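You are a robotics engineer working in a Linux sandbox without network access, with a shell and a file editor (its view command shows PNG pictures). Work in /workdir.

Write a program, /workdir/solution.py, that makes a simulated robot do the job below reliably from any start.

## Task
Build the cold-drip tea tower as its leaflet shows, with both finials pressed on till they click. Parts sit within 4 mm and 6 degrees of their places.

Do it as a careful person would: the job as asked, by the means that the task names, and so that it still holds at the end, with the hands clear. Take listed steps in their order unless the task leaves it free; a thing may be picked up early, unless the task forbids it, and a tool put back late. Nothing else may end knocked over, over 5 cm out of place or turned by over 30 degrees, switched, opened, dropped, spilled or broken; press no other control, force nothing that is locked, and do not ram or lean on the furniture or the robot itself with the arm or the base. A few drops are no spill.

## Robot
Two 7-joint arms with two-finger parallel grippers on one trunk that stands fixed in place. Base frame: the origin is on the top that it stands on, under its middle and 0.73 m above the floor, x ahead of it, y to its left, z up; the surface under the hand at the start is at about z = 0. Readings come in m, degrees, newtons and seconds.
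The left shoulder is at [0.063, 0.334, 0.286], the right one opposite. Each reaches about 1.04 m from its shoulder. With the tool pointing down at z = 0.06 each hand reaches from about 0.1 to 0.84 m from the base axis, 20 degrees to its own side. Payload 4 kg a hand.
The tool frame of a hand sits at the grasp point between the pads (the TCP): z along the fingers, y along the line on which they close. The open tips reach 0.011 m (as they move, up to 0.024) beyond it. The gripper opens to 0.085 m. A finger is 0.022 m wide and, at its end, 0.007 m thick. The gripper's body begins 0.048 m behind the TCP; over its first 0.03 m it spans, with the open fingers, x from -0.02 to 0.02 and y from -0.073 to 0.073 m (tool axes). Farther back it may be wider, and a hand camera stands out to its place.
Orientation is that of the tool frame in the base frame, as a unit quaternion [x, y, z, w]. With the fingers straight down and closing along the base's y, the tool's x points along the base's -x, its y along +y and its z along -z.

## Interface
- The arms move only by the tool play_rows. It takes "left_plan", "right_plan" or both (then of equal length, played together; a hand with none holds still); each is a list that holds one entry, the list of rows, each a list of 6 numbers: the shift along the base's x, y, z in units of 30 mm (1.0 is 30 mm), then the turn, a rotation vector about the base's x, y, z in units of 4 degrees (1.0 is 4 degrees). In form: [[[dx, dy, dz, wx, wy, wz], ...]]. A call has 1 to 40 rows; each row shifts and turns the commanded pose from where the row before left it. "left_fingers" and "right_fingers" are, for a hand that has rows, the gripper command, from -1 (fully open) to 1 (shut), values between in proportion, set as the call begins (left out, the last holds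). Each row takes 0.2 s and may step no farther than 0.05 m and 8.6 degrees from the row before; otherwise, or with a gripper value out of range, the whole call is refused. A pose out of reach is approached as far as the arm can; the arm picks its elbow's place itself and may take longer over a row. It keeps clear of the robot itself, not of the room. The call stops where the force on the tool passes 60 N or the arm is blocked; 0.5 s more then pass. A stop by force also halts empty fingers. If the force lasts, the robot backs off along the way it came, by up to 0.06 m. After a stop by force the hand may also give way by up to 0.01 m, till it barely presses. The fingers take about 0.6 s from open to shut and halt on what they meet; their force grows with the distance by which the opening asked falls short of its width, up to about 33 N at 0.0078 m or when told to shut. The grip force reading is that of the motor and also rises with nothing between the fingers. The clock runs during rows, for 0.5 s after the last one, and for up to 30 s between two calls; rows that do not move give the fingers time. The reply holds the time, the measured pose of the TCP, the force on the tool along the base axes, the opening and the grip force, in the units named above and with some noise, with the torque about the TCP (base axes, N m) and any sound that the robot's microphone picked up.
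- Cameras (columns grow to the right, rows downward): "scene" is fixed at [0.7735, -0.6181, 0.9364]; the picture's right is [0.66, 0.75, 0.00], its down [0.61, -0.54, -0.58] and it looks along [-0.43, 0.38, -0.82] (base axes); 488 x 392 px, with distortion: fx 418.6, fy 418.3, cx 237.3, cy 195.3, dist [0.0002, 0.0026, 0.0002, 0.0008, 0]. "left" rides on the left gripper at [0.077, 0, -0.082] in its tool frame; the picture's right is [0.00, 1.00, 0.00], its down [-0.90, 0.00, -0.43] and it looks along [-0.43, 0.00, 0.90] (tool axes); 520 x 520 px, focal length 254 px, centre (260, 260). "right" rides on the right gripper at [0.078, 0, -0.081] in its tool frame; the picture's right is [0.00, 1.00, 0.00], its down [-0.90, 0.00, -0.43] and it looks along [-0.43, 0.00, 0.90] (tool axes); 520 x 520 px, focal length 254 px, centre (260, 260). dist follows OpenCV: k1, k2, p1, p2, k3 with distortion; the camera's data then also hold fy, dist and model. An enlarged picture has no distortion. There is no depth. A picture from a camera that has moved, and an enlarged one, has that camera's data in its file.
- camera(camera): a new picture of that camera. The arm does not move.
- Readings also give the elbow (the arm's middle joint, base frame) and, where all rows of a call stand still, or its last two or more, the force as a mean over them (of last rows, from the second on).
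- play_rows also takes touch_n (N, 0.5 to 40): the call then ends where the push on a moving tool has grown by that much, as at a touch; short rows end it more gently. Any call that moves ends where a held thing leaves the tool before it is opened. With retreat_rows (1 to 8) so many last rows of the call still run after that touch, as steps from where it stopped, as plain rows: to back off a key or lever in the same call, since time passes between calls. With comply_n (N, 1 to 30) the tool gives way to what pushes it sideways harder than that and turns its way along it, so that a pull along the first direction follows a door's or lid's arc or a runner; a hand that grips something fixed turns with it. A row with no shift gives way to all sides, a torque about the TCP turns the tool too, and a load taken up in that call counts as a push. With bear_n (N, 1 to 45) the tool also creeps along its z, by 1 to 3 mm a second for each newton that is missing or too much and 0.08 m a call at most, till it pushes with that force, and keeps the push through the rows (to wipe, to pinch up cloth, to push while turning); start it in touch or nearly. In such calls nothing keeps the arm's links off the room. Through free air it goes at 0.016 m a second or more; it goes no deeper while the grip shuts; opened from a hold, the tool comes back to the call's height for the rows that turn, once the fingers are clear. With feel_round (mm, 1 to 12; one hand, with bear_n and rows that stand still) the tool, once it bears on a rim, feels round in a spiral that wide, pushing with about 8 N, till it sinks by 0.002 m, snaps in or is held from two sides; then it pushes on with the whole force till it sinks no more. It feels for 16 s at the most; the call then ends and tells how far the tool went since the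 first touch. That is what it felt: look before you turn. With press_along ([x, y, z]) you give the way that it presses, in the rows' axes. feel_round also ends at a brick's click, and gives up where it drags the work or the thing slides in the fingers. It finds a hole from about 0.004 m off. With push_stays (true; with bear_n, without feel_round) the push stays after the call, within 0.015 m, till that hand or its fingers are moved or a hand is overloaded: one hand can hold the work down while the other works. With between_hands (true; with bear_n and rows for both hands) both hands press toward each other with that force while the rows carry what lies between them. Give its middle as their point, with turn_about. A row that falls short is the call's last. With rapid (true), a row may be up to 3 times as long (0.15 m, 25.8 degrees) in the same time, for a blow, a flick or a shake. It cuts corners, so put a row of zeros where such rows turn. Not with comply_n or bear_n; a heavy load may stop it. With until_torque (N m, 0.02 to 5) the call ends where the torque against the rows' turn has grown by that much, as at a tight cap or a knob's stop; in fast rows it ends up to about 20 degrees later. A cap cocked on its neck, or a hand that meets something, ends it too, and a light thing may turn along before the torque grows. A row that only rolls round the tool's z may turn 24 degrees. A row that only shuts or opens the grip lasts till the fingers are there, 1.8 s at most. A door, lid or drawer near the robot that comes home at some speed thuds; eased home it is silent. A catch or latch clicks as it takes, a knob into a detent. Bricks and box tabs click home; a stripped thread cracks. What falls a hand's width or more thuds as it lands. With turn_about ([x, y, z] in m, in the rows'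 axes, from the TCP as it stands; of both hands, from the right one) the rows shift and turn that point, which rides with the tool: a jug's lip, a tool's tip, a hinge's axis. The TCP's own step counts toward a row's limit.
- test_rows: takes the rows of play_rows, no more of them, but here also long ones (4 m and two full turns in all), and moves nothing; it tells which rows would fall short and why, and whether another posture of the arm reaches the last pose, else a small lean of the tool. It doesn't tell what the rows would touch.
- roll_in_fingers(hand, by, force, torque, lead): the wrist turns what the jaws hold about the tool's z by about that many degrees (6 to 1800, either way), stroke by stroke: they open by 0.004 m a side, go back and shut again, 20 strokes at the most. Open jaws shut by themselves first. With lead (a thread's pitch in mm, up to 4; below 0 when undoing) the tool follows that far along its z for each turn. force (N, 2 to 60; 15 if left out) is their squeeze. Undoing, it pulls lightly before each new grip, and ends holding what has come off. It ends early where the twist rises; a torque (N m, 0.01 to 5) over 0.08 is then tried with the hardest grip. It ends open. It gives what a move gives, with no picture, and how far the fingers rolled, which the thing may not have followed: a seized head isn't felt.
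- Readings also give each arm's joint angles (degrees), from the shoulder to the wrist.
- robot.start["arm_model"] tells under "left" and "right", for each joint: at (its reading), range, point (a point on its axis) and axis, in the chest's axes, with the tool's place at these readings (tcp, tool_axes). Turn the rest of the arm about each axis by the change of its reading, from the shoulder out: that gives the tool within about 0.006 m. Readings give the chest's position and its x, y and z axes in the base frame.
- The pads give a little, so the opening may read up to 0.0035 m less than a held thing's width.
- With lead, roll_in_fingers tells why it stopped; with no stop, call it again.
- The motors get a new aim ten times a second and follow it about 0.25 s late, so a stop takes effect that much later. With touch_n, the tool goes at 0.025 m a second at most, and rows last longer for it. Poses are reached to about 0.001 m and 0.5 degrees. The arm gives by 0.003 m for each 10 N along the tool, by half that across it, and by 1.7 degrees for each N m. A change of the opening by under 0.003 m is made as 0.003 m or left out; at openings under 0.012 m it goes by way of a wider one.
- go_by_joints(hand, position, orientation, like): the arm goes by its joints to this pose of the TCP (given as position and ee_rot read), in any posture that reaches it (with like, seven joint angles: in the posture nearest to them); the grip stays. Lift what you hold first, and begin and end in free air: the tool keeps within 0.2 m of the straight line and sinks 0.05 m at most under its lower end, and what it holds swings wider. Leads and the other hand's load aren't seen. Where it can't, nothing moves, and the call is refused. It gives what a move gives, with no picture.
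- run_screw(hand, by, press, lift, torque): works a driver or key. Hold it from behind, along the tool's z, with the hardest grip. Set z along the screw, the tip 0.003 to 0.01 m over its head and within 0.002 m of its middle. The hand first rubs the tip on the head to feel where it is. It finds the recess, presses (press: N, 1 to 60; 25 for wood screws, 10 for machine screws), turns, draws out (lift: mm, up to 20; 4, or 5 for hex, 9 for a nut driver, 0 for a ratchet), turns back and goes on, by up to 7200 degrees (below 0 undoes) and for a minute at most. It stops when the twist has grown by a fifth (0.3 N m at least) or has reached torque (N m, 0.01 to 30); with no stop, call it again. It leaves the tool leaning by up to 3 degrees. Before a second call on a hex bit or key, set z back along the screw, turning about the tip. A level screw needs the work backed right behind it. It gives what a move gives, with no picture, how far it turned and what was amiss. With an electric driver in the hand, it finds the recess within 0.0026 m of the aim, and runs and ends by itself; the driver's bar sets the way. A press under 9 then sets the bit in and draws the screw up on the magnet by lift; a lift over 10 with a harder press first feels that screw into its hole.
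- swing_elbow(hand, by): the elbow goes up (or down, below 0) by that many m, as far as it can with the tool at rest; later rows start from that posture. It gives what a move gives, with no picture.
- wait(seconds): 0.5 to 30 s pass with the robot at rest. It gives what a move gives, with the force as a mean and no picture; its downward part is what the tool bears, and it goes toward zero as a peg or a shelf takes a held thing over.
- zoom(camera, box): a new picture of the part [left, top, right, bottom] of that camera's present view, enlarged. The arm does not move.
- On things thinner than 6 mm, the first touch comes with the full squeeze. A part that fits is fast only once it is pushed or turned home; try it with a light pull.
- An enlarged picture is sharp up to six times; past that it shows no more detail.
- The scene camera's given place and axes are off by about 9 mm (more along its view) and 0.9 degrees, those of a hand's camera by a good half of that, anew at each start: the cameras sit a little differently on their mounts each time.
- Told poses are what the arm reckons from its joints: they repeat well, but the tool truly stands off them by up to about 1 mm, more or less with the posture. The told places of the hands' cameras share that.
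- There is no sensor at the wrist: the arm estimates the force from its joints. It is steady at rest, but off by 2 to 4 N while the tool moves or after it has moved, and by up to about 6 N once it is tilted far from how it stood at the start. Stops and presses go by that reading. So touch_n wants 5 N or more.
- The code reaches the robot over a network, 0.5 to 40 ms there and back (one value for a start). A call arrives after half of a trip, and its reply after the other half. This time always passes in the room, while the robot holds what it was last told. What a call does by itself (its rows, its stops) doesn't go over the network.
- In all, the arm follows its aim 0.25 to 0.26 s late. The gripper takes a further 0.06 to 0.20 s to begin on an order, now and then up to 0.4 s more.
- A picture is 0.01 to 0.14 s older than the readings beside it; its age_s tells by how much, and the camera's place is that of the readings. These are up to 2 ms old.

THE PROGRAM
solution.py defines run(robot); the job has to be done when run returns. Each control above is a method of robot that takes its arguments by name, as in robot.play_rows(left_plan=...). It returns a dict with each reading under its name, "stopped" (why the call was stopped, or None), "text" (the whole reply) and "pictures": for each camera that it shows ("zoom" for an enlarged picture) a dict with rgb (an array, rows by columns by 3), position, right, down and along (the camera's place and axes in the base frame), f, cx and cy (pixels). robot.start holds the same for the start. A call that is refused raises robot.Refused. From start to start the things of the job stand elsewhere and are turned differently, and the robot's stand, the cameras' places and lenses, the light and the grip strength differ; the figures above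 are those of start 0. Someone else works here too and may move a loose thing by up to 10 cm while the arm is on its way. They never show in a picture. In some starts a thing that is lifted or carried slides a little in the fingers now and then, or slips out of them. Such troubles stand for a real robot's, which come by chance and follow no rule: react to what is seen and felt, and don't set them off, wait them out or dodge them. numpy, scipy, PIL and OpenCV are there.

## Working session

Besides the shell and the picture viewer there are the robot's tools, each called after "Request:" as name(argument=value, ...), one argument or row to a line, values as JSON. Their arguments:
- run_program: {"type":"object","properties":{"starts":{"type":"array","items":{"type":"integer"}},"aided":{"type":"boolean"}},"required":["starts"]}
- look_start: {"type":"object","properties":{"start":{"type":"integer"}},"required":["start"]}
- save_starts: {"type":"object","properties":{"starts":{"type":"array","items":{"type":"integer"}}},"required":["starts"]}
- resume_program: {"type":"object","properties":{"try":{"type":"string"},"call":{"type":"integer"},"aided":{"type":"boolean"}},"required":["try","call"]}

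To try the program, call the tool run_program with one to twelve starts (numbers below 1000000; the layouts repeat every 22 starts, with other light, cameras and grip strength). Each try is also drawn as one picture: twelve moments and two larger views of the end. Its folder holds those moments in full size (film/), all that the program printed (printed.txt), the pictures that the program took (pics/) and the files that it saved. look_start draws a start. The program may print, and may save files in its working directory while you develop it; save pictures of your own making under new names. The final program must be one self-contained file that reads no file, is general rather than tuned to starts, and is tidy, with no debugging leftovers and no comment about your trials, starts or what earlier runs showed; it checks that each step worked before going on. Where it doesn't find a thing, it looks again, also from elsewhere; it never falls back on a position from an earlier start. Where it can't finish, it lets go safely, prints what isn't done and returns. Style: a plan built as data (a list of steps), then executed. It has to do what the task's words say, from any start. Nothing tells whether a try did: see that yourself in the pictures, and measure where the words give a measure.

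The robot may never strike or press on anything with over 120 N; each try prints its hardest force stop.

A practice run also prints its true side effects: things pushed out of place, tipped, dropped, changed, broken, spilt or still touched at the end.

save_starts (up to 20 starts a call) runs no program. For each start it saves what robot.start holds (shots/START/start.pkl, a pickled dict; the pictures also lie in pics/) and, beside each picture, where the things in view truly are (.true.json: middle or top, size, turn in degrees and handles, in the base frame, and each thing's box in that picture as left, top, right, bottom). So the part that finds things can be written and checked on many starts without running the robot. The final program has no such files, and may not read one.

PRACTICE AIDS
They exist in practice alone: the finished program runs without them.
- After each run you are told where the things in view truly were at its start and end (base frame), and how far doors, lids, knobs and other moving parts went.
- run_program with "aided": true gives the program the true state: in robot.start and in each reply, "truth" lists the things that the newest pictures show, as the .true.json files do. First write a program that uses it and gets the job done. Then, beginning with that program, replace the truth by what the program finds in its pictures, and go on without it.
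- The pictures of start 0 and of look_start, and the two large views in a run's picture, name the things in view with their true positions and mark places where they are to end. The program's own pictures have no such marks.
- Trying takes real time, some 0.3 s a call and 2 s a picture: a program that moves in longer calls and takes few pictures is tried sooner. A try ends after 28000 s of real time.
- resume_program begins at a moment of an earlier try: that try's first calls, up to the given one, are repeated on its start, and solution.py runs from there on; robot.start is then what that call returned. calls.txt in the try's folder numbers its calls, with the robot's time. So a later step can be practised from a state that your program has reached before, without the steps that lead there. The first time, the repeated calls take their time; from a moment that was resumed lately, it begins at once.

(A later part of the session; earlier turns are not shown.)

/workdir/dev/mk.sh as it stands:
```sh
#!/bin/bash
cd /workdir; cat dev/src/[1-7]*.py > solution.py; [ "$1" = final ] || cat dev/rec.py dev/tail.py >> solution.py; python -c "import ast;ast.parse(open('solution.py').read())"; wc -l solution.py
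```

```bash
cd /workdir; cat dev/src/70_job.py
```

```text
# ---------------------------------------------------------------- doing the job

TOUCH = 8                     # newtons that count as a touch
PLAIN = 0.35                  # the least quality of a fit that counts as seeing a thing
ATTEMPTS = 10                 # how often a step may be begun
# Where each hand looks to take in the table: along and across its front edge.
LOOKOUTS = {"left": ((560, -130), (300, -130), (60, -200), (90, -480)),
            "right": ((130, -480), (320, -480), (330, -200), (620, -250), (560, -500))}
# From where a hand looks at one spot: turn, tilt and distance.
ROUND_VIEWS = ((-100, 0, 250), (-40, -25, 270), (0, 0, 370), (40, 25, 270), (100, 0, 250))
# Where a part is offered to its seat, one after the other: along and across the hand's heading.
OFFERS = ((0, 0), (0, 0), (2, 0), (-2, 0), (0, 1.5), (0, -1.5))


class Builder:
    """The skills that the plan's steps call for."""

    def __init__(self, robot):
        self.rig = Rig(robot)
        self.bench = Bench(self.rig.arms)
        self.pressed = []

    # -------- moving

    def check_hold(self, arm):
        if arm.held and arm.opening < arm.held.kind.width - 6:
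            thing, arm.held = arm.held, None
            raise Missing(thing)

    def arrive(self, arm, goal, reply):
        """Check that a move has ended at its goal, with the part still in the fingers."""
        if reply["stopped"]:
            self.rig.call("wait", seconds=1)
        self.check_hold(arm)
        if np.linalg.norm(arm.pose[:3] - goal[:3]) > 5:
            raise Setback(f"the {arm.name} hand was held up: {reply['stopped'] or 'out of reach'}")

    def go(self, arm, goal, opening=None, clear_of=0):
        """Travel to a pose, clear of all that is known and of a height over the table."""
        blocks = self.bench.obstacles(arm, parked=False) + [carpet(clear_of)]
        self.raise_elbow(arm, blocks)
        try:
            poses = route(arm, goal, max(arm.opening, opening or 0), blocks)
        except NoPath:
            arm.barred.append(goal)
            raise
        self.arrive(arm, goal, self.rig.play(arm, poses, opening))
        self.raise_elbow(arm, blocks)

    def raise_elbow(self, arm, blocks):
        """Put an elbow that has drifted aside up again, if the hand has room to stray meanwhile."""
        if abs(arm.joints[2]) > 30:
            poses, elbows = arm.unfolding()
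            stray = np.linalg.norm(poses[:, :3] - poses[0, :3], axis=1).max()
            if arm.clearance(poses, arm.opening, blocks, elbows, True).min() > min(20 + stray, 55):
                goal = arm.pose
                self.arrive(arm, goal, self.rig.unfold(arm, goal))

    def slide(self, arm, goal, **options):
        self.arrive(arm, goal, self.rig.line(arm, goal, **options))

    def rise(self, arm, height):
        self.slide(arm, raised(pose_of(arm.aim), height), stride=10)

    def lower(self, arm, goal, force=TOUCH):
        """Go down towards a pose till the hand, or what it holds, bears on something."""
        self.rig.line(arm, goal, stride=3, touch_n=force)
        self.check_hold(arm)

    def park(self, arm, clear_of=0):
        pose = self.bench.park_pose(arm)
        if np.linalg.norm(arm.pose[:3] - pose[:3]) > 10:
            self.go(arm, pose, clear_of=clear_of)

    def use(self, arm, clear_of=0):
        """Leave the table to one arm."""
        self.park(self.bench.other(arm), clear_of)

    def overlook(self, arm, pose, heights, opening=None):
        """Go to the first of these heights over a pose at which the hand has room."""
        poses = np.array([raised(pose, height) for height in heights])
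        costs = awkwardness(arm, poses, opening or arm.opening, 0, self.bench.obstacles(arm))
        self.go(arm, poses[np.argmax(costs < 5) if costs.min() < 5 else -1], opening)

    # -------- finding

    def visit(self, arm, looks, clear_of):
        """Go to these looks (point, turn, tilt, distance), as far as the arm can, and take a picture at each."""
        self.use(arm, clear_of)
        for look in looks:
            with contextlib.suppress(NoPath):
                self.go(arm, vantage(self.bench, arm, *look, clear_of), None if arm.held else FULL_OPENING, clear_of)
                yield self.rig.picture(arm)

    def scan_table(self, turn, clear_of):
        return [view for arm in self.rig.arms for view in self.visit(
            arm, [(placed(self.bench.edge, [*spot, 0]), turn, 0, 450) for spot in LOOKOUTS[arm.name]], clear_of)]

    def get_ready(self):
        """Raise the arms, find the table, the leaflet and the base, gauge the cameras and find the parts."""
        bench, rig = self.bench, self.rig
        for arm in rig.arms:
            if arm.pose[2] < 340:
                self.slide(arm, raised(arm.pose, 340 - arm.pose[2]))
        for arm in rig.arms:
            rig.unfold(arm, bench.park_pose(arm))
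        left, right = rig.arms
        self.go(left, left.from_polar([400, -20, 420, 0, 0]))
        views = [rig.picture(left), rig.picture(right)]
        bench.edge = Survey(views, bench.fixtures()).table_edge()
        for turn in (0, 50, -50):
            views += self.scan_table(turn, 280)
            survey = Survey(views, bench.fixtures())
            bench.edge = survey.table_edge()
            found = [survey.candidates(kind, kind.stances[0], bench.on_table(GRID), 1) for kind in (LEAFLET, BASE)]
            if all(best and best[0][0] > 0.25 for best in found):
                bench.leaflet, bench.base = (best[0][1] for best in found)
                break
        else:
            raise Setback("the base and the leaflet were not found")
        for arm in reversed(rig.arms):
            views += self.gauge_camera(arm)
        self.take_stock(views, slice(1))
        self.search(left)
        bench.holders += [Thing(REST, frame_at(shelf.foot * [1, 1, 0], shelf.heading))
                          for shelf in bench.loose if shelf.kind is SHELF]

    def gauge_camera(self, arm):
        """Look at the base from all round to learn how the camera sits; the wide views taken for it."""
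        base = self.bench.base
        for _ in range(3):
            wide, close, arm.mount = [], [], np.eye(4)
            for view in self.visit(arm, [(base.foot, *wish) for wish in ROUND_VIEWS], LOOSE_HEIGHT):
                wide.append(view)
                close.append(self.rig.picture(arm, base.points, 25))
            if len(wide) > 1 and calibrate(arm, wide + close, base, self.bench.fixtures()) > PLAIN:
                return wide
            self.find_tower(arm)
        raise Setback(f"the {arm.name} camera could not be gauged")

    def find_tower(self, arm):
        """Find the base anew near its last place, and with it all that stands on it."""
        bench, base = self.bench, self.bench.base
        top = max(LOOSE_HEIGHT, *(thing.points[:, 2].max() for thing in bench.tower()))
        views = list(self.visit(arm, [(base.foot, turn, 0, top + 260) for turn in (-70, 0, 70)], top))
        near = np.linalg.norm(GRID - base.foot, axis=2) < 160
        for _, found in Survey(views, bench.fixtures()).candidates(BASE, BASE.stances[0], near, 2):
            turn = wrap(2 * (found.heading - base.heading)) / 2
            change = frame_at(found.foot, base.heading + turn) @ np.linalg.inv(base.frame)
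            if self.fit_tower(views, change, sliding(14, 6)):
                return

    def fit_tower(self, views, change, freedoms):
        """Fit the tower, moved by a change, to these views; whether they plainly show it, and it is left there."""
        tower = [Thing(thing.kind, change @ thing.frame) for thing in self.bench.tower()]
        if fit(views, tower, freedoms, self.bench.fixtures()) < PLAIN:
            return False
        for thing, seen in zip(self.bench.tower(), tower):
            thing.frame = seen.frame
        return True

    def wanted(self):
        """The kinds of the parts that are still needed and have no known place."""
        kinds = [step.kind for step in PLAN if step.action == "seat"] + [RACK]
        for thing in self.bench.things() + [arm.held for arm in self.rig.arms if arm.held]:
            if thing.kind in kinds:
                kinds.remove(thing.kind)
        return kinds

    def take_stock(self, views, stances):
        """Add the wanted parts that these views show."""
        bench = self.bench
        blocks = bench.fixtures() + [block for thing in bench.tower() for block in thing.blocks()]
        survey = Survey(views, blocks)
        allowed = bench.on_table(GRID) & np.all([block.distance(GRID + UP * 10) > 4 for block in blocks], axis=0)
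        for thing in survey.find(self.wanted(), allowed, bench.things(), stances):
            (bench.holders if thing.kind is RACK else bench.loose).append(thing)

    def search(self, arm, near=None):
        """Look for the wanted parts: round the place where one was last seen, then all over the table."""
        views = []
        if near is not None:
            views += self.visit(arm, [(near * [1, 1, 0], turn, 0, 360) for turn in (-70, 0, 70)], LOOSE_HEIGHT)
            self.take_stock(views, slice(None))
        for turn in (50, -50):
            if set(self.wanted()) - {RACK}:
                views += self.scan_table(turn, LOOSE_HEIGHT)
                self.take_stock(views, slice(None))

    def screens(self, thing):
        """The blocks that may hide a thing from a camera."""
        return self.bench.fixtures() + solid_blocks(other for other in self.bench.things() if other is not thing)

    def sight(self, arm, thing, reach, earlier=()):
        """Look closely at a loose part and put its place right; the view that was taken."""
        before, view = thing.frame, self.rig.picture(arm, thing.points, reach + 4)
        if fit_loose([*earlier, view], thing, reach, self.screens(thing)) < PLAIN:
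            thing.frame = before
            raise Missing(thing)
        return view

    def check_neighbours(self, arm, thing):
        """Make sure that the tall parts round one are still where the hand's way takes them to be."""
        near = [other for other in self.bench.loose if other is not thing and other.kind.height > 40
                and np.linalg.norm(other.foot - thing.foot) < 220]
        view = near and self.rig.picture(arm)
        for other in near:
            blocks = self.screens(other)
            if shown_share(view, other, blocks) > 0.6 and fit([view], [other.copy()], sliding(6), blocks) < 0.45:
                self.sight(arm, other, 9)

    # -------- picking

    def pick(self, arm, thing, grasp):
        """Take a part by this grasp and lift it clear; False if the look from above calls for a new choice."""
        rig, rise, opening = self.rig, lift_height(thing), ready_opening(thing.kind)
        hold, expected = np.linalg.inv(thing.frame) @ tool_frame(grasp), thing.points
        self.use(arm)
        self.overlook(arm, grasp, np.linspace(max(rise, 160 - grasp[2]), rise, 4), opening)
        self.sight(arm, thing, 9)
        if np.linalg.norm(thing.points - expected, axis=1).max() > 5:
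            return False
        self.check_neighbours(arm, thing)
        self.slide(arm, raised(pose_of(thing.frame @ hold), rise), stride=5, touch_n=TOUCH)
        view = self.sight(arm, thing, 4)
        self.slide(arm, raised(pose_of(thing.frame @ hold), rise))
        self.slide(arm, pose_of(thing.frame @ hold), stride=5, touch_n=TOUCH)
        self.sight(arm, thing, 1.5, [view])
        self.slide(arm, pose_of(thing.frame @ hold))
        rig.fingers(arm, 0)
        if abs(arm.opening - thing.kind.width) > 4.5:
            rig.fingers(arm, opening)
            raise Missing(thing)
        self.bench.loose.remove(thing)
        arm.take(thing)
        self.rise(arm, rise)
        return True

    def let_go(self, arm):
        """Open the fingers and rise clear of the part."""
        thing, arm.held = arm.held, None
        self.rig.fingers(arm, ready_opening(thing.kind))
        self.rise(arm, lift_height(thing) - 10)

    def put_down(self, arm, pose):
        """Lower the held part at a pose till it rests, and leave it there."""
        thing = arm.held
        self.go(arm, raised(pose, lift_height(Thing(thing.kind, tool_frame(pose) @ arm.grip))))
        self.lower(arm, raised(pose, -2))
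        thing.frame = resting(thing)
        self.bench.loose.append(thing)
        self.let_go(arm)

    def shift(self, things, seat):
        """Move one of these parts, none of which can be brought to the seat as it lies, to a better spot."""
        bench = self.bench
        for thing in things:
            for _, arm, grasp in holds(bench, thing, any_way=True)[:6]:
                start = thing.frame
                for pose in itertools.islice(free_spots(bench, arm, thing, grasp), 20):
                    thing.frame = tool_frame(pose) @ np.linalg.inv(tool_frame(grasp)) @ start
                    way = best_way(bench, [thing], seat)
                    thing.frame = start
                    if way and way[0] < 6:
                        if self.pick(arm, thing, grasp):
                            self.put_down(arm, pose)
                        return
        raise Setback(f"the {things[0].kind.name} cannot be reached")

    def fetch(self, step):
        """Get the part of a step into a hand that can seat it."""
        for _ in range(6):
            things, seat = [thing for thing in self.bench.loose if thing.kind is step.kind], self.bench.seat(step)
            if not things:
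                raise Setback(f"no {step.kind.name} was found")
            way = best_way(self.bench, things, seat)
            if way is None:
                self.shift(things, seat)
            elif self.pick(way[2], way[1], way[3]):
                return way[2]
        raise Setback(f"the {step.kind.name} was not picked up")

    # -------- seating

    def sight_tower(self, arm, reach, earlier=()):
        """Look at the tower and put its place right; this view and the earlier ones."""
        points = np.vstack([thing.points for thing in self.bench.tower()])
        views = [*earlier, self.rig.picture(arm, points, reach + 4)]
        if not self.fit_tower(views, np.eye(4), sliding(reach, reach / 3) + [[0, 0, 1, 0, 0, 0]] * bool(earlier)):
            raise Missing(self.bench.base)
        return views

    def line_up(self, arm, step):
        """See the seat from both sides, then hold the part just over it; the pose in which the part will sit."""
        bench, thing = self.bench, arm.held
        poses, costs = placement_costs(bench, arm, thing, arm.grip, bench.seat(step))
        if not np.isfinite(costs.min()):
            arm.barred.append(pose_of(arm.source))
            self.put_down(arm, pose_of(arm.source))
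            raise Setback(f"the {thing.kind.name} cannot be seated as it was held")
        choice, low, views = costs.argmin(), thing.kind.plunge + 25, []
        high = max(max(part.points[:, 2].max() for part in bench.tower()) + 25 - step.z, low + 25)
        aside = level(poses[choice, 3] + 90) * (80 if thing.kind.slab else 35)
        aside *= np.sign(aside @ (arm.pose - poses[choice])[:3])
        for shift, height in ((aside, high), (-aside, low + 15)):
            with contextlib.suppress(NoPath):
                self.overlook(arm, shifted(poses[choice], shift), np.linspace(height, low + 10, 4))
                views = self.sight_tower(arm, 3 if views else 8, views)
        self.go(arm, raised(placements(thing.kind, arm.grip, bench.seat(step))[choice], low))
        views = self.sight_tower(arm, 2 if views else 8, views)
        views.append(self.rig.picture(arm, np.vstack([thing.points, thing.points - UP * (low + 10)]), 4))
        fit_held(views[-1], arm)
        for support in bench.supports(step).values():
            fit(views, [support], sliding(1.5, 0.5 * bool(support.kind.slab)), self.screens(support))
        return placements(thing.kind, arm.grip, bench.seat(step))[choice]

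    def offer(self, arm, step, along, across):
        """Lower the held part onto its seat, so far off the seen place; whether it went all the way down."""
        goal = self.line_up(arm, step)
        goal = shifted(goal, along * level(goal[3]) + across * level(goal[3] + 90))
        lowest = self.bench.seat(step)[2, 3] + min(step.kind.plunge / 2, 4)
        self.slide(arm, raised(goal, step.kind.plunge + 10))
        for force in (TOUCH, 14):
            self.lower(arm, raised(goal, -force * 0.6), force)
            if arm.held.foot[2] > lowest:
                fit_held(self.rig.picture(arm, arm.held.points, 12), arm)
            if arm.held.foot[2] <= lowest:
                return True
        self.rise(arm, lowest + step.kind.plunge + 25 - arm.held.foot[2])
        return False

    def seat(self, step):
        """Bring a part to its seat, lower it by feel, let go and look at it."""
        if step not in self.bench.built:
            arm = next((arm for arm in self.rig.arms if arm.held), None) or self.fetch(step)
            if not any(self.offer(arm, step, *offset) for offset in OFFERS):
                self.put_down(arm, pose_of(arm.source))
                raise Setback(f"the {step.kind.name} did not go down onto its seat")
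            self.bench.built[step] = Thing(step.kind, self.bench.seat(step))
            self.let_go(arm)
        self.inspect(self.busy_arm(), step)

    def inspect(self, arm, step):
        """Make sure that a part sits in its place, with looks from elsewhere if the first one leaves a doubt."""
        bench, thing = self.bench, self.bench.built[step]
        looks = self.visit(arm, [(thing.middle, turn, 0, 220) for turn in (-60, 60)], LOOSE_HEIGHT)
        for view in itertools.chain([None], looks):
            if view:
                self.sight_tower(arm, 6)
            expected, close = thing.frame, self.rig.picture(arm, thing.points, 10)
            quality = fit([close], [thing], sliding(5, bool(thing.kind.slab)), self.screens(thing))
            if quality > PLAIN and np.linalg.norm(thing.foot - expected[:3, 3]) < 3:
                return
            thing.frame = expected
        del bench.built[step]
        raise Missing(thing)

    def press(self, step):
        """Press a finial home with the tips of the shut fingers, till it clicks."""
        bench, rig = self.bench, self.rig
        seated = next(done for done in bench.built if done.kind is FINIAL and done.x == step.x)
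        finial = bench.built[seated]

        def on_top(heading):
            return pose_with([0, 0, finger_tip(0)], finial.foot + UP * FINIAL.height, heading, 0)

        poses = np.array([on_top(heading) for heading in range(0, 360, 15)])
        costs = np.array([awkwardness(arm, poses, 0, 30, bench.obstacles(arm, finial))
                          + 2 * (arm is not self.busy_arm()) for arm in rig.arms])
        which, choice = np.unravel_index(costs.argmin(), costs.shape)
        arm = rig.arms[which]
        self.use(arm)
        self.go(arm, raised(poses[choice], 30), 0)
        self.sight_tower(arm, 4)
        self.inspect(arm, seated)
        pose = on_top(poses[choice, 3])
        self.go(arm, raised(pose, 30), 0)
        for force in (18, 26, 34):
            if rig.snaps == len(self.pressed):
                self.slide(arm, raised(pose, 6))
                rig.line(arm, raised(pose, -force), stride=1.2, touch_n=force)
        self.slide(arm, raised(pose, 30))
        if rig.snaps == len(self.pressed):
            raise Setback("the finial did not click")
        self.pressed.append(step)
        rig.snaps = len(self.pressed)
        finial.frame = frame_at(UP * (step.z - seated.z)) @ finial.frame

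    # -------- the whole

    def busy_arm(self):
        """The arm that is farther from where it waits."""
        return max(self.rig.arms, key=lambda arm: np.linalg.norm(arm.pose[:3] - self.bench.park_pose(arm)[:3]))

    def recover(self, setback):
        """Get the hands into free air and the knowledge of the table right again."""
        bench, arm, near = self.bench, self.busy_arm(), None
        if arm.pose[2] < LOOSE_HEIGHT + 30:
            self.rig.line(arm, raised(arm.pose, 60), stride=5, touch_n=15)
        if isinstance(setback, NoPath):
            self.park(arm)
        elif isinstance(setback, Missing) and setback.thing is bench.base:
            self.find_tower(arm)
        elif isinstance(setback, Missing):
            near = setback.thing.middle
            bench.loose = [thing for thing in bench.loose if thing is not setback.thing]
        if not arm.held:
            self.search(arm, near)

    def carry_out(self, plan):
        """Do the steps in their order, going back to one whose part has come off; those that are not done."""
        done, begun, setback = set(), dict.fromkeys(plan, 0), None
        while to_do := [step for step in plan if step not in done or step.action == "seat"
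                        and step not in self.bench.built]:
            step = to_do[0]
            begun[step] += 1
            if begun[step] > ATTEMPTS:
                break
            try:
                if setback:
                    self.recover(setback)
                getattr(self, step.action)(step)
                done.add(step)
                setback = None
                for arm in self.rig.arms:
                    arm.barred.clear()
            except Setback as trouble:
                print(f"{step}: {trouble}")
                setback = trouble
        return to_do

    def stand_back(self):
        """Put back whatever is still held and take both hands away."""
        for arm in sorted(self.rig.arms, key=lambda arm: arm is not self.busy_arm()):
            for _ in range(2):
                with contextlib.suppress(Setback):
                    if arm.held:
                        self.put_down(arm, pose_of(arm.source))
                    self.park(arm)


def run(robot):
    builder, to_do = Builder(robot), PLAN
    try:
        builder.get_ready()
        to_do = builder.carry_out(PLAN)
    except Setback as setback:
        print(f"Could not begin: {setback}")
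    builder.stand_back()
    print("Not done: " + "; ".join(map(str, to_do)) if to_do else "The tower is built.")
```

```bash
cd /workdir; cat dev/src/50_view.py dev/src/55_find.py dev/src/60_rig.py
```

```text
# ---------------------------------------------------------------- pictures

class View:
    """A picture from a hand's camera, with the place of that hand."""

    def __init__(self, picture, arm):
        self.arm, self.tool = arm, arm.frame
        self.fingers = finger_blocks(arm.frame, arm.opening)
        self.load = arm.held.blocks() if arm.held else []
        self.rgb = np.asarray(picture["rgb"], np.float32)
        self.focal, self.centre = picture["f"], np.array([picture["cx"], picture["cy"]]) - 0.5
        self.told = np.eye(4)
        self.told[:3, :3] = Rotation.from_matrix(
            np.column_stack([picture["right"], picture["down"], picture["along"]])).as_matrix()
        self.told[:3, 3] = 1000 * np.array(picture["position"])

    @property
    def frame(self):
        return self.told @ self.arm.mount

    @property
    def eye(self):
        return self.frame[:3, 3]

    def project(self, points):
        local = within(self.frame, points)
        return local[..., :2] / np.maximum(local[..., 2:], 1) * self.focal + self.centre

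    def shows(self, pixels, margin=0):
        return ((pixels > margin) & (pixels < np.array(self.rgb.shape[1::-1]) - 1 - margin)).all(-1)

    def sample(self, image, points):
        """An image of this view, read where a table of points shows."""
        pixels = self.project(points).astype(np.float32)
        return cv2.remap(image, pixels, None, cv2.INTER_LINEAR, borderMode=cv2.BORDER_REPLICATE)


# ---------------------------------------------------------------- fitting outlines to edges

def dotted(lines, spacing):
    """Points along straight lines, and the lines' directions at them."""
    points, directions = [], []
    for a, b in lines:
        count = round(np.linalg.norm(b - a) / spacing)
        points += [a + (b - a) * (i + 0.5) / count for i in range(count)]
        directions += [unit(b - a)] * count
    return points, directions


def outline(kind, eye):
    """Points on the edges of a part as seen from the eye, and the edges' directions, in its own frame."""
    lines, spacing = [], np.clip(kind.radius / 6, 1.5, 4)
    if kind.slab:
        length, width, height = kind.slab
        corners = np.array([[length, width, 0], [-length, width, 0], [-length, -width, 0], [length, -width, 0]])
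        for a, b in zip(corners, np.roll(corners, 1, 0)):
            lines += [(a, b), (a + UP * height, b + UP * height), (a, a + UP * height)]
    tiers = [(*low, *high, 0) for low, high in itertools.pairwise(kind.profile) if high[1] > low[1]]
    for r0, z0, r1, z1, x in tiers + [(r, kind.slab[2], r, top, x) for r, top, x in kind.pegs]:
        out = eye - [x, 0, z0]
        cosine = (r0 + (r1 - r0) * out[2] / (z1 - z0)) / max(np.hypot(*out[:2]), 1e-6)
        if abs(cosine) < 0.95:
            for side in level(heading_of(out) + np.degrees(np.arccos(cosine)) * np.array([-1, 1])):
                lines.append((side * r0 + [x, 0, z0], side * r1 + [x, 0, z1]))
    points, directions = dotted(lines, spacing)
    bends = {bend: (before, after) for before, bend, after in zip(*(kind.profile[i:] for i in range(3)))}
    for ring in dict.fromkeys([*kind.rings, *bends]):
        count = max(16, round(2 * np.pi * ring[0] / spacing))
        rim, out, shown = circle(*ring, count=count), circle(1, 0, count=count), np.full(count, True)
        if ring not in kind.rings:      # a bend shows only where the surface turns from the eye
            slopes = np.diff([bends[ring][0], ring, bends[ring][1]], axis=0)
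            shown = np.prod([((out * dz - UP * dr) * (eye - rim)).sum(1) for dr, dz in slopes], axis=0) < 0
        points += list(rim[shown])
        directions += list(np.cross(UP, out[shown]))
    return np.array(points), np.array(directions)


def visible_outline(thing, eye, blocks):
    """The points and directions of a thing's outline that neither it nor the blocks hide."""
    points, directions = outline(thing.kind, within(thing.frame, eye))
    points, directions = placed(thing.frame, points), directions @ thing.frame[:3, :3].T
    hidden = points[:, 2] < -1
    for block in thing.blocks(min) if thing.kind.tint != "glass" else []:
        hidden |= block.hides(eye, points, -0.1)
    for block in blocks:
        hidden |= block.hides(eye, points, 0.6)
    return points[~hidden], directions[~hidden]


@dataclass
class Edges:
    """For points on an outline: the edges that a picture shows across it."""
    points: np.ndarray
    across: np.ndarray        # square to the outline and to the line of sight
    pixel: np.ndarray         # the size of a pixel at the point
    offsets: np.ndarray       # how far across the strongest few edges lie
    strengths: np.ndarray     # from 0 for grain to 1 for a plain edge

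    @staticmethod
    def joined(parts):
        return Edges(*(np.concatenate(column) for column in zip(*(vars(part).values() for part in parts))))

    def lever(self, pivot):
        """How far each point moves across for a shift and for a turn about the pivot."""
        return np.hstack([self.across, np.radians(np.cross(self.points - pivot, self.across))])

    def match(self, moved, tolerance):
        """How well each edge meets its point, once the points have moved across by so much."""
        width = np.hypot(tolerance, 0.6 * self.pixel)[:, None]
        return self.strengths * np.exp(-0.5 * ((self.offsets - moved[..., None]) / width) ** 2)


def find_edges(view, thing, blocks, reach):
    """Look for edges across as much of a thing's outline as shows."""
    hand = view.fingers + view.load * (thing is not view.arm.held)
    return edges_across(view, *visible_outline(thing, view.eye, blocks + hand), reach)


def pad_edges(view, reach):
    """Look for the edges of the open fingers' pads; they count much, as no error of the arm enters them."""
    lines = [placed(view.tool, np.multiply(line, [1, side, 1])) for line in PAD_LINES for side in (-1, 1)]
    if edges := edges_across(view, *map(np.array, dotted(lines, 1.5)), reach):
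        edges.strengths *= 20
    return edges


def edges_across(view, points, directions, reach, few=4):
    """The edges across an outline, up to a distance; None if too little of it is in the picture."""
    shown = view.shows(view.project(points), 3)
    if shown.sum() < 8:
        return None
    points, directions = points[shown], directions[shown]
    across = unit(np.cross(directions, points - view.eye))
    pixel = within(view.frame, points)[:, 2] / view.focal
    step = 0.6 * np.median(pixel)
    blur = max(1.7, min(reach / 12, 0.8) / step)
    side = int(reach / step + 2 * blur + 2)
    line = points[:, None] + across[:, None] * (step * np.arange(-side, side + 1))[:, None]
    colours = np.mean([view.sample(view.rgb, line + directions[:, None] * along * max(step, 0.25))
                       for along in (-3, -1.5, 0, 1.5, 3)], axis=0)
    slope = np.linalg.norm(gaussian_filter1d(colours, blur, axis=1, order=1, mode="nearest"), axis=2)
    left, middle, right = slope[:, :-2], slope[:, 1:-1], slope[:, 2:]
    places = np.arange(1 - side, side) + (left - right) / np.minimum(2 * (left + right - 2 * middle), -1e-9)
    grain = (0.4 + 0.008 * colours.mean(2)[:, 1:-1]) / blur * 1.5
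    rival = maximum_filter1d(middle, 2 * int(3.5 * blur) + 1, axis=1) + 1e-6
    strengths = (middle > left) * (middle >= right) * middle ** 2 / (middle ** 2 + grain ** 2) * np.sqrt(middle / rival)
    best = np.argsort(-strengths, axis=1)[:, :few]
    return Edges(points, across, pixel, np.take_along_axis(np.clip(places, -side, side), best, 1) * step,
                 np.take_along_axis(strengths, best, 1))


def best_guess(edges, lever, tolerance):
    """Of many changes within their spreads, the one that brings the most points onto edges."""
    count = lever.shape[1]
    guesses = qmc.Halton(count, seed=0).random(min(30 * 5 ** count, 2500)) * 2 - 1
    some = np.linspace(0, len(lever) - 1, min(len(lever), 300)).astype(int)
    fewer = Edges(*(column[some] for column in vars(edges).values()))
    return guesses[fewer.match(guesses @ lever[some].T, tolerance).max(2).sum(1).argmax()]


def settle(edges, lever, change, tolerances):
    """The change, in units of its own spread, that draws the points onto the edges nearest to them."""
    rows = np.arange(len(lever))
    for tolerance in tolerances:
        match = edges.match(lever @ change, tolerance)
        best = match.argmax(1)
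        weights = match[rows, best] / (0.5 ** 2 + edges.pixel ** 2)
        change = np.linalg.solve((lever.T * weights) @ lever + np.eye(len(change)),
                                 (lever.T * weights) @ edges.offsets[rows, best])
    return change


def moved(frame, pivot, change):
    """The frame after a shift and a turn about the pivot, both along the base's axes."""
    return frame_at(pivot) @ nudged(np.eye(4), change) @ frame_at(-pivot) @ frame


def fit(views, things, freedoms, blocks):
    """Move things as one till their outlines meet the edges in the views; how well they then do, from 0 to 1.

    Each row of freedoms is a shift and a turn by which the things may be off.
    """
    freedoms, kind = np.array(freedoms, float), things[0].kind
    shifts, turns = np.linalg.norm(freedoms.reshape(-1, 2, 3), axis=2).T
    size = (shifts + np.radians(turns) * max(kind.radius, kind.height / 2)).max()
    for reach in (size + 1, min(size, 3), 1.5):
        found = [find_edges(view, thing, blocks + solid_blocks(t for t in things if t is not thing), reach)
                 for thing in things for view in views]
        if not any(found):
            return 0.0
        edges, pivot = Edges.joined(filter(None, found)), things[0].middle
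        lever = edges.lever(pivot) @ freedoms.T
        tolerance = max(reach / 7, 0.3)
        change = best_guess(edges, lever, tolerance) if reach > size else np.zeros(len(freedoms))
        change = settle(edges, lever, change, np.geomspace(tolerance, max(tolerance / 2, 0.25), 6))
        for thing in things:
            thing.frame = moved(thing.frame, pivot, change @ freedoms)
    return edges.match(lever @ change, 0.4).max(1).sum() / (len(lever) + 5)


def sliding(reach, turn=0):
    """The freedoms of a thing that stays on its level."""
    return [[reach, 0, 0, 0, 0, 0], [0, reach, 0, 0, 0, 0]] + [[0, 0, 0, 0, 0, turn]] * bool(turn)


def fit_best(views, thing, tries, blocks):
    """Fit a thing from several starts (frame, freedoms, handicap) and keep the best; how well that fits."""
    results = []
    for thing.frame, freedoms, handicap in tries:
        quality = fit(views, [thing], freedoms, blocks)
        results.append((quality - handicap, quality, thing.frame))
    _, quality, thing.frame = max(results, key=lambda result: result[0])
    return quality


def fit_loose(views, thing, reach, blocks):
    """Fit a part that rests on the table or a holder; with a wide reach, one that lies is tried other ways round."""
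    if thing.upright:
        return fit(views, [thing], sliding(reach, reach * 0.7 * bool(thing.kind.slab)), blocks)
    turns = [0] if reach < 8 else range(0, 360, 45 if thing.kind is FINIAL else 180)
    freedoms = sliding(reach, min(70 * reach / thing.kind.height, 23))
    return fit_best(views, thing, [(moved(thing.frame, thing.middle, np.array([0, 0, 0, 0, 0, turn])), freedoms, 0)
                                   for turn in turns], blocks)


def fit_held(view, arm):
    """Fit the part in the fingers: it is as it was gripped, unless a slip explains the view plainly better."""
    thing, (x, y, z) = arm.held, arm.frame[:3, :3].T
    still = [[*0.5 * y, 0, 0, 0]]
    down_then = arm.frame[:3, :3] @ -arm.source[2, :3]
    tries = [(still, 0), (still + [[0, 0, 14, 0, 0, 0]], 0.03), (still + [[*10 * down_then, 0, 0, 0]], 0.04),
             ([[*6 * x, 0, 0, 0], [*6 * z, 0, 0, 0], [0, 0, 0, *8 * y], *still], 0.09)]
    quality = fit_best([view], thing, [(thing.frame, *each) for each in tries], [])
    arm.grip = np.linalg.inv(arm.frame) @ thing.frame
    return quality


def shown_share(view, thing, blocks):
    """The share of a thing's outline that the view shows."""
    points = visible_outline(thing, view.eye, blocks + view.fingers + view.load)[0]
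    return view.shows(view.project(points), 3).sum() / max(len(visible_outline(thing, view.eye, [])[0]), 1)


def calibrate(arm, views, thing, blocks):
    """Work out how the arm's camera truly sits, from views of the open fingers and of one thing.

    Returns how well the thing's outline then meets the edges, from 0 to 1.
    """
    spread, freedoms = np.diag([16, 16, 20, 0.5, 0.5, 0.5]), np.array(sliding(15, 3))

    def lever(view, edges, loose):
        own = -edges.lever(view.eye) @ np.kron(np.eye(2), view.frame[:3, :3]) @ spread
        return np.hstack([own, edges.lever(thing.middle) @ freedoms.T * loose])

    def gathered(reach, pad_reach):
        found = [(view, pad_edges(view, pad_reach), 0) for view in views]
        found += [(view, find_edges(view, thing, blocks, reach), 1) for view in views if reach]
        found = [each for each in found if each[1]]
        return Edges.joined(edges for _, edges, _ in found), np.vstack([lever(*each) for each in found])

    for share, reach in ((1, 22), (0.3, 8)):
        edges, levers = gathered(0, reach)
        shift = best_guess(edges, levers[:, :3] * share, reach / 10) * share
        arm.mount = nudged(arm.mount, np.append(shift, [0, 0, 0]) @ spread)
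    fit(views, [thing], freedoms, blocks)
    for reach in (9, 6, 4, 3, 2):
        change = settle(*gathered(reach, 2), np.zeros(9), np.geomspace(reach / 2, reach / 6, 10))
        arm.mount = nudged(arm.mount, change[:6] @ spread)
        thing.frame = moved(thing.frame, thing.middle, change[6:] @ freedoms)
    return fit(views, [thing], sliding(1), blocks)

# ---------------------------------------------------------------- finding things by their colour

# Brightness, red against green and green against blue, as logarithms against the table's, and their spreads.
SHADES = [
    ("table", (0, 0, 0), (0.15, 0.03, 0.045)),
    ("table", (-0.3, 0.05, 0.05), (0.2, 0.035, 0.05)),
    ("beech", (0.2, -0.06, -0.06), (0.08, 0.02, 0.03)),
    ("glass", (-0.14, -0.13, -0.13), (0.14, 0.06, 0.055)),
    ("slate", (-0.47, -0.2, -0.32), (0.18, 0.035, 0.04)),
    ("walnut", (-0.48, 0.17, 0.02), (0.24, 0.06, 0.12)),
    ("walnut", (-0.2, 0.04, -0.18), (0.16, 0.06, 0.08)),
    ("brass", (-0.2, 0.06, 0.55), (0.45, 0.15, 0.25)),
    ("leaves", (-0.92, -0.23, -0.13), (0.2, 0.06, 0.08)),
    ("paper", (0.35, -0.19, -0.3), (0.25, 0.04, 0.05)),
    ("paper", (0.1, -0.17, -0.27), (0.3, 0.05, 0.06)),
    ("other", (-0.8, -0.1, -0.15), (0.6, 0.25, 0.25)),
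]
TINTS = sorted({tint for tint, _, _ in SHADES})
CELL = 4
GRID = np.mgrid[-240:900:CELL, -760:520:CELL, :1][..., 0].transpose(1, 2, 0).astype(float)


def tint_shares(view, blocks):
    """For each pixel the share that each tint has in it; all zero where one of the blocks shows."""
    logs = np.log(cv2.GaussianBlur(view.rgb, None, 0.7) + 4)
    shades = np.dstack([logs.mean(2), logs[..., 0] - logs[..., 1], logs[..., 1] - logs[..., 2]])
    wooden = (np.abs(shades - [5.2, 0.3, 0.4]) < [0.85, 0.2, 0.2]).all(2)
    shares = np.zeros((*wooden.shape, len(TINTS)), np.float32)
    if wooden.any():
        shades -= np.median(shades[wooden], axis=0)
        for tint, mean, spread in SHADES:
            odds = np.exp(-0.5 * (((shades - mean) / spread) ** 2).sum(2)) / np.prod(spread) ** 0.7
            shares[..., TINTS.index(tint)] += odds + 1e-3 * (tint == "other")
        shares /= shares.sum(2, keepdims=True)
    pixels = (np.mgrid[:104, :104].T + 0.5) * len(wooden) / 104
    rays = unit(np.dstack([pixels - view.centre, np.full((104, 104), view.focal)])) @ view.frame[:3, :3].T
    far = view.eye + rays * view.eye[2] / np.maximum(-rays[..., 2:], 0.1)
    hidden = np.any([block.hides(view.eye, far, 3) for block in view.fingers + view.load + blocks], axis=0)
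    return shares * cv2.resize(1.0 - hidden, wooden.shape, interpolation=cv2.INTER_NEAREST)[..., None].astype("f4")


def probes(kind, lying):
    """Points in a part, with weights that sum to 1, and points just beside it, with weights that sum to -1."""
    if kind.slab:
        spread = np.array(list(itertools.product(np.linspace(-1, 1, 8), np.linspace(-1, 1, 8))))
        rim = spread[np.abs(spread).max(1) == 1]
        flat = np.vstack([spread * np.subtract(kind.slab[:2], 5), rim * np.add(kind.slab[:2], 8)])
        weights = np.append(np.full(len(spread), 1 / len(spread)), np.full(len(rim), -1 / len(rim)))
        return np.column_stack([flat, np.full(len(flat), kind.slab[2])]), weights
    heights = np.linspace(2 if lying or kind.tint == "glass" else max(kind.grip_low - 8, 2), kind.height - 2, 8)
    radii = np.interp(heights, *np.transpose(kind.profile)[::-1])
    weights = radii ** 2 / (radii @ radii)
    rings = [*zip(0.6 * radii, heights, weights), *zip(radii + 8, heights, -weights * (1 - 0.3 * lying))]
    rings += [(3, -7, -0.15), (3, kind.height + 7, -0.15)] * lying
    return np.vstack([circle(r, z, count=8) for r, z, _ in rings]), np.repeat([ring[2] / 8 for ring in rings], 8)


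class Survey:
    """What several views together show of the room over the table."""

    def __init__(self, views, blocks):
        self.views, self.blocks = views, blocks
        self.shares = [tint_shares(view, blocks) for view in views]
        self.layers = {}

    def layer(self, tint, z):
        """Over GRID, how much the views speak for a tint at a height: from -0.3 to 0.7, and 0 where unseen."""
        z = 8 * round(z / 8)
        if z not in self.layers:
            total = np.zeros((*GRID.shape[:2], len(TINTS)), np.float32)
            for view, shares in zip(self.views, self.shares):
                pixels = view.project(GRID + UP * z)
                shown = view.shows(pixels)
                columns, rows = np.round(pixels[shown]).astype(int).T
                total[shown] += shares[rows, columns]
            seen = total.sum(2, keepdims=True)
            self.layers[z] = (total - 0.3 * seen) / (seen + 1)
        return self.layers[z][..., TINTS.index(tint)]

    def table_edge(self):
        """The frame of the table's front edge, where the wood ends to the robot's left or ahead."""
        wood = (self.layer("table", 0) + self.layer("beech", 0)).ravel()
        seen = wood != 0
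        drops = []
        for heading in range(10, 120):
            strips = np.clip(GRID.reshape(-1, 3)[seen] @ level(heading) // CELL, 0, 160).astype(int)
            summed = np.cumsum(np.bincount(strips, wood[seen] + 0.1, 161))
            drops += [(2 * summed[i] - summed[i - 10] - summed[i + 10], heading, i + 1) for i in range(60, 150)]
        _, heading, strip = max(drops)
        return frame_at(level(heading) * strip * CELL, heading - 90)

    def candidates(self, kind, stance, allowed, few):
        """The few best places (score, thing) for a part that rests so, among the allowed cells of GRID."""
        lean, z = stance
        points, weights = probes(kind, lean != 0)
        span = 360 if lean else 180 if kind.slab else 1
        frames = [frame_at(UP * z - level(heading) * kind.height / 2 * (lean > 0), heading, lean)
                  for heading in np.arange(0, span, np.clip(450 / max(kind.radius, kind.height / 2), 3, 15))]
        scores = np.zeros((len(frames), *GRID.shape[:2]), np.float32)
        for score, frame in zip(scores, frames):
            for weight, point in zip(weights.tolist(), placed(frame, points)):
                cells = np.round(point[:2] / CELL).astype(int)
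                score += weight * np.roll(self.layer(kind.tint, point[2]), -cells, (0, 1))
        best, found = scores.max(0) * allowed, []
        while len(found) < few and best.max() > 0.08:
            cell = np.unravel_index(best.argmax(), best.shape)
            thing = Thing(kind, frame_at(GRID[cell]) @ frames[scores[:, cell[0], cell[1]].argmax()])
            found.append((best[cell], thing))
            best[np.linalg.norm(GRID - GRID[cell], axis=2) < max(30, 1.5 * min(kind.slab[:2] or [kind.radius]))] = 0
        return found

    def sharpest(self, point, few=7):
        """The few views that show a point the largest."""
        views = [view for view in self.views if view.shows(view.project(point), 10)
                 and not any(block.hides(view.eye, point) for block in view.fingers + self.blocks)]
        return sorted(views, key=lambda view: np.linalg.norm(view.eye - point))[:few]

    def find(self, kinds, allowed, known, stances):
        """As many parts of these kinds as the views plainly show in the allowed cells, apart from the known things."""
        rated, kinds, found = [], list(kinds), []
        for kind in dict.fromkeys(kinds):
            for stance in kind.stances[stances]:
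                for score, thing in self.candidates(kind, stance, allowed, kinds.count(kind) + 3):
                    quality = fit_loose(self.sharpest(thing.middle), thing, np.clip(kind.radius / 2, 8, 13), self.blocks)
                    if score > 0.15 and quality > 0.3:
                        rated.append((quality + score / 4, thing))
        for _, thing in sorted(rated, key=lambda pair: -pair[0]):
            if thing.kind in kinds and not any(overlap(thing, other) for other in known + found):
                kinds.remove(thing.kind)
                found.append(thing)
        return found


def overlap(a, b):
    """Whether two things would have to share their room; a holder may have parts in it."""
    if RACK in (a.kind, b.kind) and {a.kind, b.kind} & {WALNUT, BRASS, NEEDLE} or REST in (a.kind, b.kind):
        return False
    return any(block.distance(np.vstack([one.points, one.middle])).min() < -3
               for one, other in ((a, b), (b, a)) for block in other.blocks())

# ---------------------------------------------------------------- the robot's controls

PICTURE_SIZE = 520


class Rig:
    """The robot's controls in this program's units; it keeps the arms' readings up to date."""

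    def __init__(self, robot):
        self.robot = robot
        self.arms = [Arm(name, robot.start) for name in ("left", "right")]
        self.snaps = 0            # how often a push fit was heard to go home

    def call(self, control, **arguments):
        try:
            reply = getattr(self.robot, control)(**arguments)
        except self.robot.Refused as refusal:
            raise Setback(f"{control} was refused: {refusal}") from refusal
        self.snaps += "heard: snap" in reply["text"]
        for arm in self.arms:
            if arm.name + "_position" in reply:
                arm.read(reply)
        return reply

    def picture(self, arm, around=None, margin=0):
        """A picture from a hand's camera, enlarged to hold the points around, if given, with a margin."""
        if around is None:
            return View(self.call("camera", camera=arm.name)["pictures"][arm.name], arm)
        local = within(arm.frame @ arm.camera @ arm.mount, around)
        local = np.vstack([local + [shift, shift, 0] for shift in (-margin, margin)])
        pixels = np.clip(local[:, :2] / np.maximum(local[:, 2:], 1) * arm.focal + PICTURE_SIZE / 2, 0, PICTURE_SIZE)
        low, high = pixels.min(0), pixels.max(0)
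        size = np.clip((high - low).max(), PICTURE_SIZE / 6, PICTURE_SIZE)
        corner = np.clip((low + high - size) / 2, 0, PICTURE_SIZE - size)
        window = np.floor(corner).astype(int).tolist() + (np.floor(corner) + int(size)).astype(int).tolist()
        return View(self.call("zoom", camera=arm.name, box=window)["pictures"]["zoom"], arm)

    def play(self, arm, poses, opening=None, **options):
        """Play one row for each pose, forty to a call, till a call is stopped."""
        frames = np.array([arm.aim] + [tool_frame(pose) for pose in poses])
        turns = Rotation.from_matrix(frames[1:, :3, :3] @ frames[:-1, :3, :3].transpose(0, 2, 1))
        rows = np.hstack([np.diff(frames[:, :3, 3], axis=0) / 30, turns.as_rotvec(degrees=True) / 4])
        if opening is not None:
            options[arm.name + "_fingers"] = float(1 - 2 * opening / FULL_OPENING)
        for first in range(0, len(rows), 40):
            reply = self.call("play_rows", **{arm.name + "_plan": [rows[first:first + 40].tolist()]}, **options)
            if reply["stopped"] or "out of reach" in reply["text"]:
                arm.aim = arm.frame
                return reply
        astray = np.linalg.norm(arm.frame[:3, 3] - frames[-1, :3, 3]) > 2
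        arm.aim = blended(frames[-1], arm.frame, 0 if "touch_n" in options else 1 if astray else 0.5)
        return reply

    def line(self, arm, goal, stride=30, **options):
        """Go straight to a pose near by."""
        start = pose_of(arm.aim)
        change = goal - start
        change[3] = wrap(change[3])
        rows = int(max(np.linalg.norm(change[:3]) / stride, np.linalg.norm(change[3:]) / 7)) + 1
        return self.play(arm, start + change * np.arange(1, rows + 1)[:, None] / rows, **options)

    def fingers(self, arm, opening):
        self.call("play_rows", **{arm.name + "_plan": [[[0] * 6]],
                                  arm.name + "_fingers": float(1 - 2 * opening / FULL_OPENING)})

    def unfold(self, arm, pose):
        """Go to a pose by the joints, into the posture with the elbow up."""
        reply = self.call("go_by_joints", hand=arm.name, position=(pose[:3] / 1000).tolist(),
                          orientation=Rotation.from_matrix(tool_axes(pose)).as_quat().tolist(),
                          like=arm.joint_angles(pose).tolist())
        arm.aim = arm.frame if reply["stopped"] else tool_frame(pose)
        return reply
```

```bash
cd /workdir; cat dev/rec.py dev/tail.py; cat dev/lg.py; cat dev/held.py; cat dev/ed.py; dev/mk.sh
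```

```text
import pickle as _pk, time as _tm
class _Rec:
    def __init__(s,robot): s._r=robot; s.start=robot.start; s.Refused=robot.Refused; s.log=[]; s.n=0; s.t0=_tm.time()
    def __getattr__(s,name):
        def f(**kw):
            try: r=getattr(s._r,name)(**kw)
            except s.Refused as e:
                s.log.append((name,kw,str(e))); raise
            q=dict(r); q['pictures']={k:{**p,'rgb':cv2.imencode('.png',np.ascontiguousarray(p['rgb']))[1]} for k,p in r.get('pictures',{}).items()}
            s.log.append((name,kw,q)); return r
        return f
    def save(s): _pk.dump((s.start,s.log),open('log.pkl','wb'))

# ---- dev only
_run=run; _LOG=[]
def _wrap_fit():
    global fit
    f0=fit
    def fit(views,things,freedoms,blocks):
        b=[t.frame.copy() for t in things]; q=f0(views,things,freedoms,blocks)
        fr=sys._getframe(1)
        while fr.f_code.co_name in('fit_loose','fit_best','fit_tower','<listcomp>'): fr=fr.f_back
        who=fr.f_code.co_name
        if who!='find': _R.log.append(('fit',dict(who=who,q=q,kinds=[t.kind.name for t in things],before=b,after=[t.frame.copy() for t in things],freedoms=np.array(freedoms,float),views=[v.n for v in views],blocks=[(x.frame,x.half,x.round) for x in blocks]),None))
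        return q
import sys,traceback
def run(robot):
    global _R
    _R=_Rec(robot); _wrap_fit()
    p0=Rig.picture
    def picture(s,arm,around=None,margin=0):
        v=p0(s,arm,around,margin); v.n=len(_R.log)-1
        _R.log.append(('view',dict(n=v.n,mount=arm.mount.copy(),held=arm.held and (arm.held.kind.name,arm.held.frame.copy())),None)); return v
    Rig.picture=picture
    def mark(name):
        m=getattr(Builder,name)
        def w(s,*a,**k):
            b=s.bench
            _R.log.append(('mark',dict(name=name,arg=str(a[0]) if a and isinstance(a[0],(Step,Exception)) else '',things=[(t.kind.name,t.frame.copy()) for t in b.things()],nbuilt=len(b.built),held=[(x.name,x.held.kind.name,x.held.frame.copy()) for x in b.arms if x.held],edge=b.edge,leaflet=b.leaflet and b.leaflet.frame,mounts={x.name:x.mount.copy() for x in b.arms}),None))
            try: return m(s,*a,**k)
            except Setback as e:
                if name in('seat','press','get_ready','recover'): _R.log.append(('setback',dict(text=str(e),where=[f'{f.name}' for f in traceback.extract_tb(e.__traceback__) if f.name!='w']),None))
                raise
        setattr(Builder,name,w)
    for n in ('get_ready','seat','press','recover','pick','line_up','let_go','shift','search','put_down','find_tower','stand_back','lower'):
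        if hasattr(Builder,n): mark(n)
    try: _run(_R)
    finally:
        _R.save(); print('t',[r['time'] for _,_,r in _R.log if isinstance(r,dict) and 'time' in r][-1],'real',round(_tm.time()-_R.t0))
from ov import *
KINDS={k.name:k for k in [BASE,FLASK,WALNUT,SHELF,BREW,BASKET,BRASS,FINIAL,WATER,LID,NEEDLE,RACK,REST,LEAFLET]}
def read(run):
    return pickle.load(open(glob.glob(f'/workdir/runs/{run}/log.pkl')[0],'rb'))
class Log:
    def __init__(s,run):
        s.run=run; s.st,s.log=read(run); s.arms={h:Arm(h,s.st) for h in ('left','right')}
    def state(s,i):
        """arms as after entry i"""
        for n,kw,r in s.log[i::-1]:
            if isinstance(r,dict) and 'left_position' in r:
                for a in s.arms.values(): a.held=None; a.read(r)
                return r
    def bench(s,i):
        s.state(i); b=Bench(list(s.arms.values()))
        for n,kw,r in s.log[i::-1]:
            if n=='mark':
                b.edge=kw['edge']; b.leaflet=None if kw['leaflet'] is None else Thing(LEAFLET,kw['leaflet'])
                th=[Thing(KINDS[k],f) for k,f in kw['things']]; b.base=th[0] if th else None; b.loose=th[1:]
                for h,m in kw['mounts'].items(): s.arms[h].mount=m
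                break
        return b
    def view(s,n):
        name,kw,r=s.log[n]; s.state(n); a=s.arms[kw['camera']]; info=s.log[n+1][1]; a.mount=info['mount']
        v=View(decode(r['pictures']['zoom' if name=='zoom' else kw['camera']]),a); v.n=n; v.truth=r.get('truth',[]); v.zoom=name=='zoom'
        v.held=info['held'] and Thing(KINDS[info['held'][0]],info['held'][1]); v.load=v.held.blocks() if v.held else []
        return v
    def show(s,a=0,b=None):
        for i,(n,kw,r) in list(enumerate(s.log))[a:b]:
            if n=='view': continue
            if n=='mark': print(i,'##',kw['name'],kw['arg'])
            elif n=='setback': print(i,'!!',kw)
            elif n=='fit':
                d=np.linalg.inv(kw['before'][0])@kw['after'][0]
                print(i,'   fit',kw['who'],kw['kinds'][0],len(kw['kinds']),'q %.2f'%kw['q'],(kw['after'][0]-kw['before'][0])[:3,3].round(1),vec(d)[3:].round(1))
            elif isinstance(r,str): print(i,n,'REFUSED',r[:200])
            elif n in('camera','zoom'): print(i,n,kw['camera'],kw.get('box',''))
            else:
                h=kw.get('hand') or ('left' if 'left_plan' in kw else 'right'); s.state(i); A=s.arms[h]
                opt={k:v for k,v in kw.items() if not k.endswith('plan') and k not in('position','orientation','like','hand')}
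                ex=[l for l in r['text'].split('\n') if any(w in l for w in('reach','heard','felt','sank','went','meet'))]
                print(i,n[:4],h[0],len(kw.get(h+'_plan',[[]])[0]),{k[-7:]:np.round(v,2).tolist() for k,v in opt.items()} or '','t%.0f'%r['time'],A.pose.round(1),'o%.1f'%A.opening,'f',A.force.round(0),'q3 %.0f'%A.joints[2],(r['stopped'] or '')[:50],[e[:260] for e in ex] or '')
if __name__=='__main__':
    L=Log(sys.argv[1]); L.show(*[int(x) for x in sys.argv[2:]])
from lg import *
def near(truth,th):
    c=[t for t in truth if t['name'] in NAMES and NAMES[t['name']].name==th.kind.name]
    if not c: return None
    return min(c,key=lambda t:np.linalg.norm(np.array(t['centre'])*1000-th.middle))
def report(run):
    L=Log(run); line=''
    for i,(n,kw,r) in enumerate(L.log):
        if n=='mark' and kw['name'] in('seat','press'):
            print(line); line='%d %s:'%(i,kw['arg'][9:].replace('seat the ','')[:18])
        if n=='fit' and kw['who'] in('pick','feel_in_hand','inspect'):
            th=Thing(KINDS[kw['kinds'][0]],kw['before'][0]); th2=Thing(th.kind,kw['after'][0])
            t=near(L.log[kw['views'][-1]][2].get('truth',[]),th)
            if t is None: line+=' | %s unseen'%kw['who'][:4]; continue
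            c=np.array(t['centre'])*1000
            a=L.state(i); 
            line+=' | %s q%.2f true%s fit%s tl%.0f'%(kw['who'][:4],kw['q'],(c-th.middle).round(1),(th2.middle-th.middle).round(1),t['tilt'])
        if n=='play_rows' and 'touch_n' in kw and r['stopped']: line+=' STOP'
        if n=='setback': line+=' !!'+kw['text'][-30:]
    print(line)
if __name__=='__main__':
    for run in sys.argv[1:]: print('=====',run); report(run)
def sub(p,a,b):
    p='/workdir/dev/src/'+p; s=open(p).read(); assert s.count(a)==1,(p,a,s.count(a)); open(p,'w').write(s.replace(a,b))
def cut(p,a,b,new):
    p='/workdir/dev/src/'+p; s=open(p).read(); assert s.count(a)==1,(p,a,s.count(a)); i=s.index(a); j=s.index(b,i) if b else len(s); open(p,'w').write(s[:i]+new+s[j:])
1769 solution.py
```

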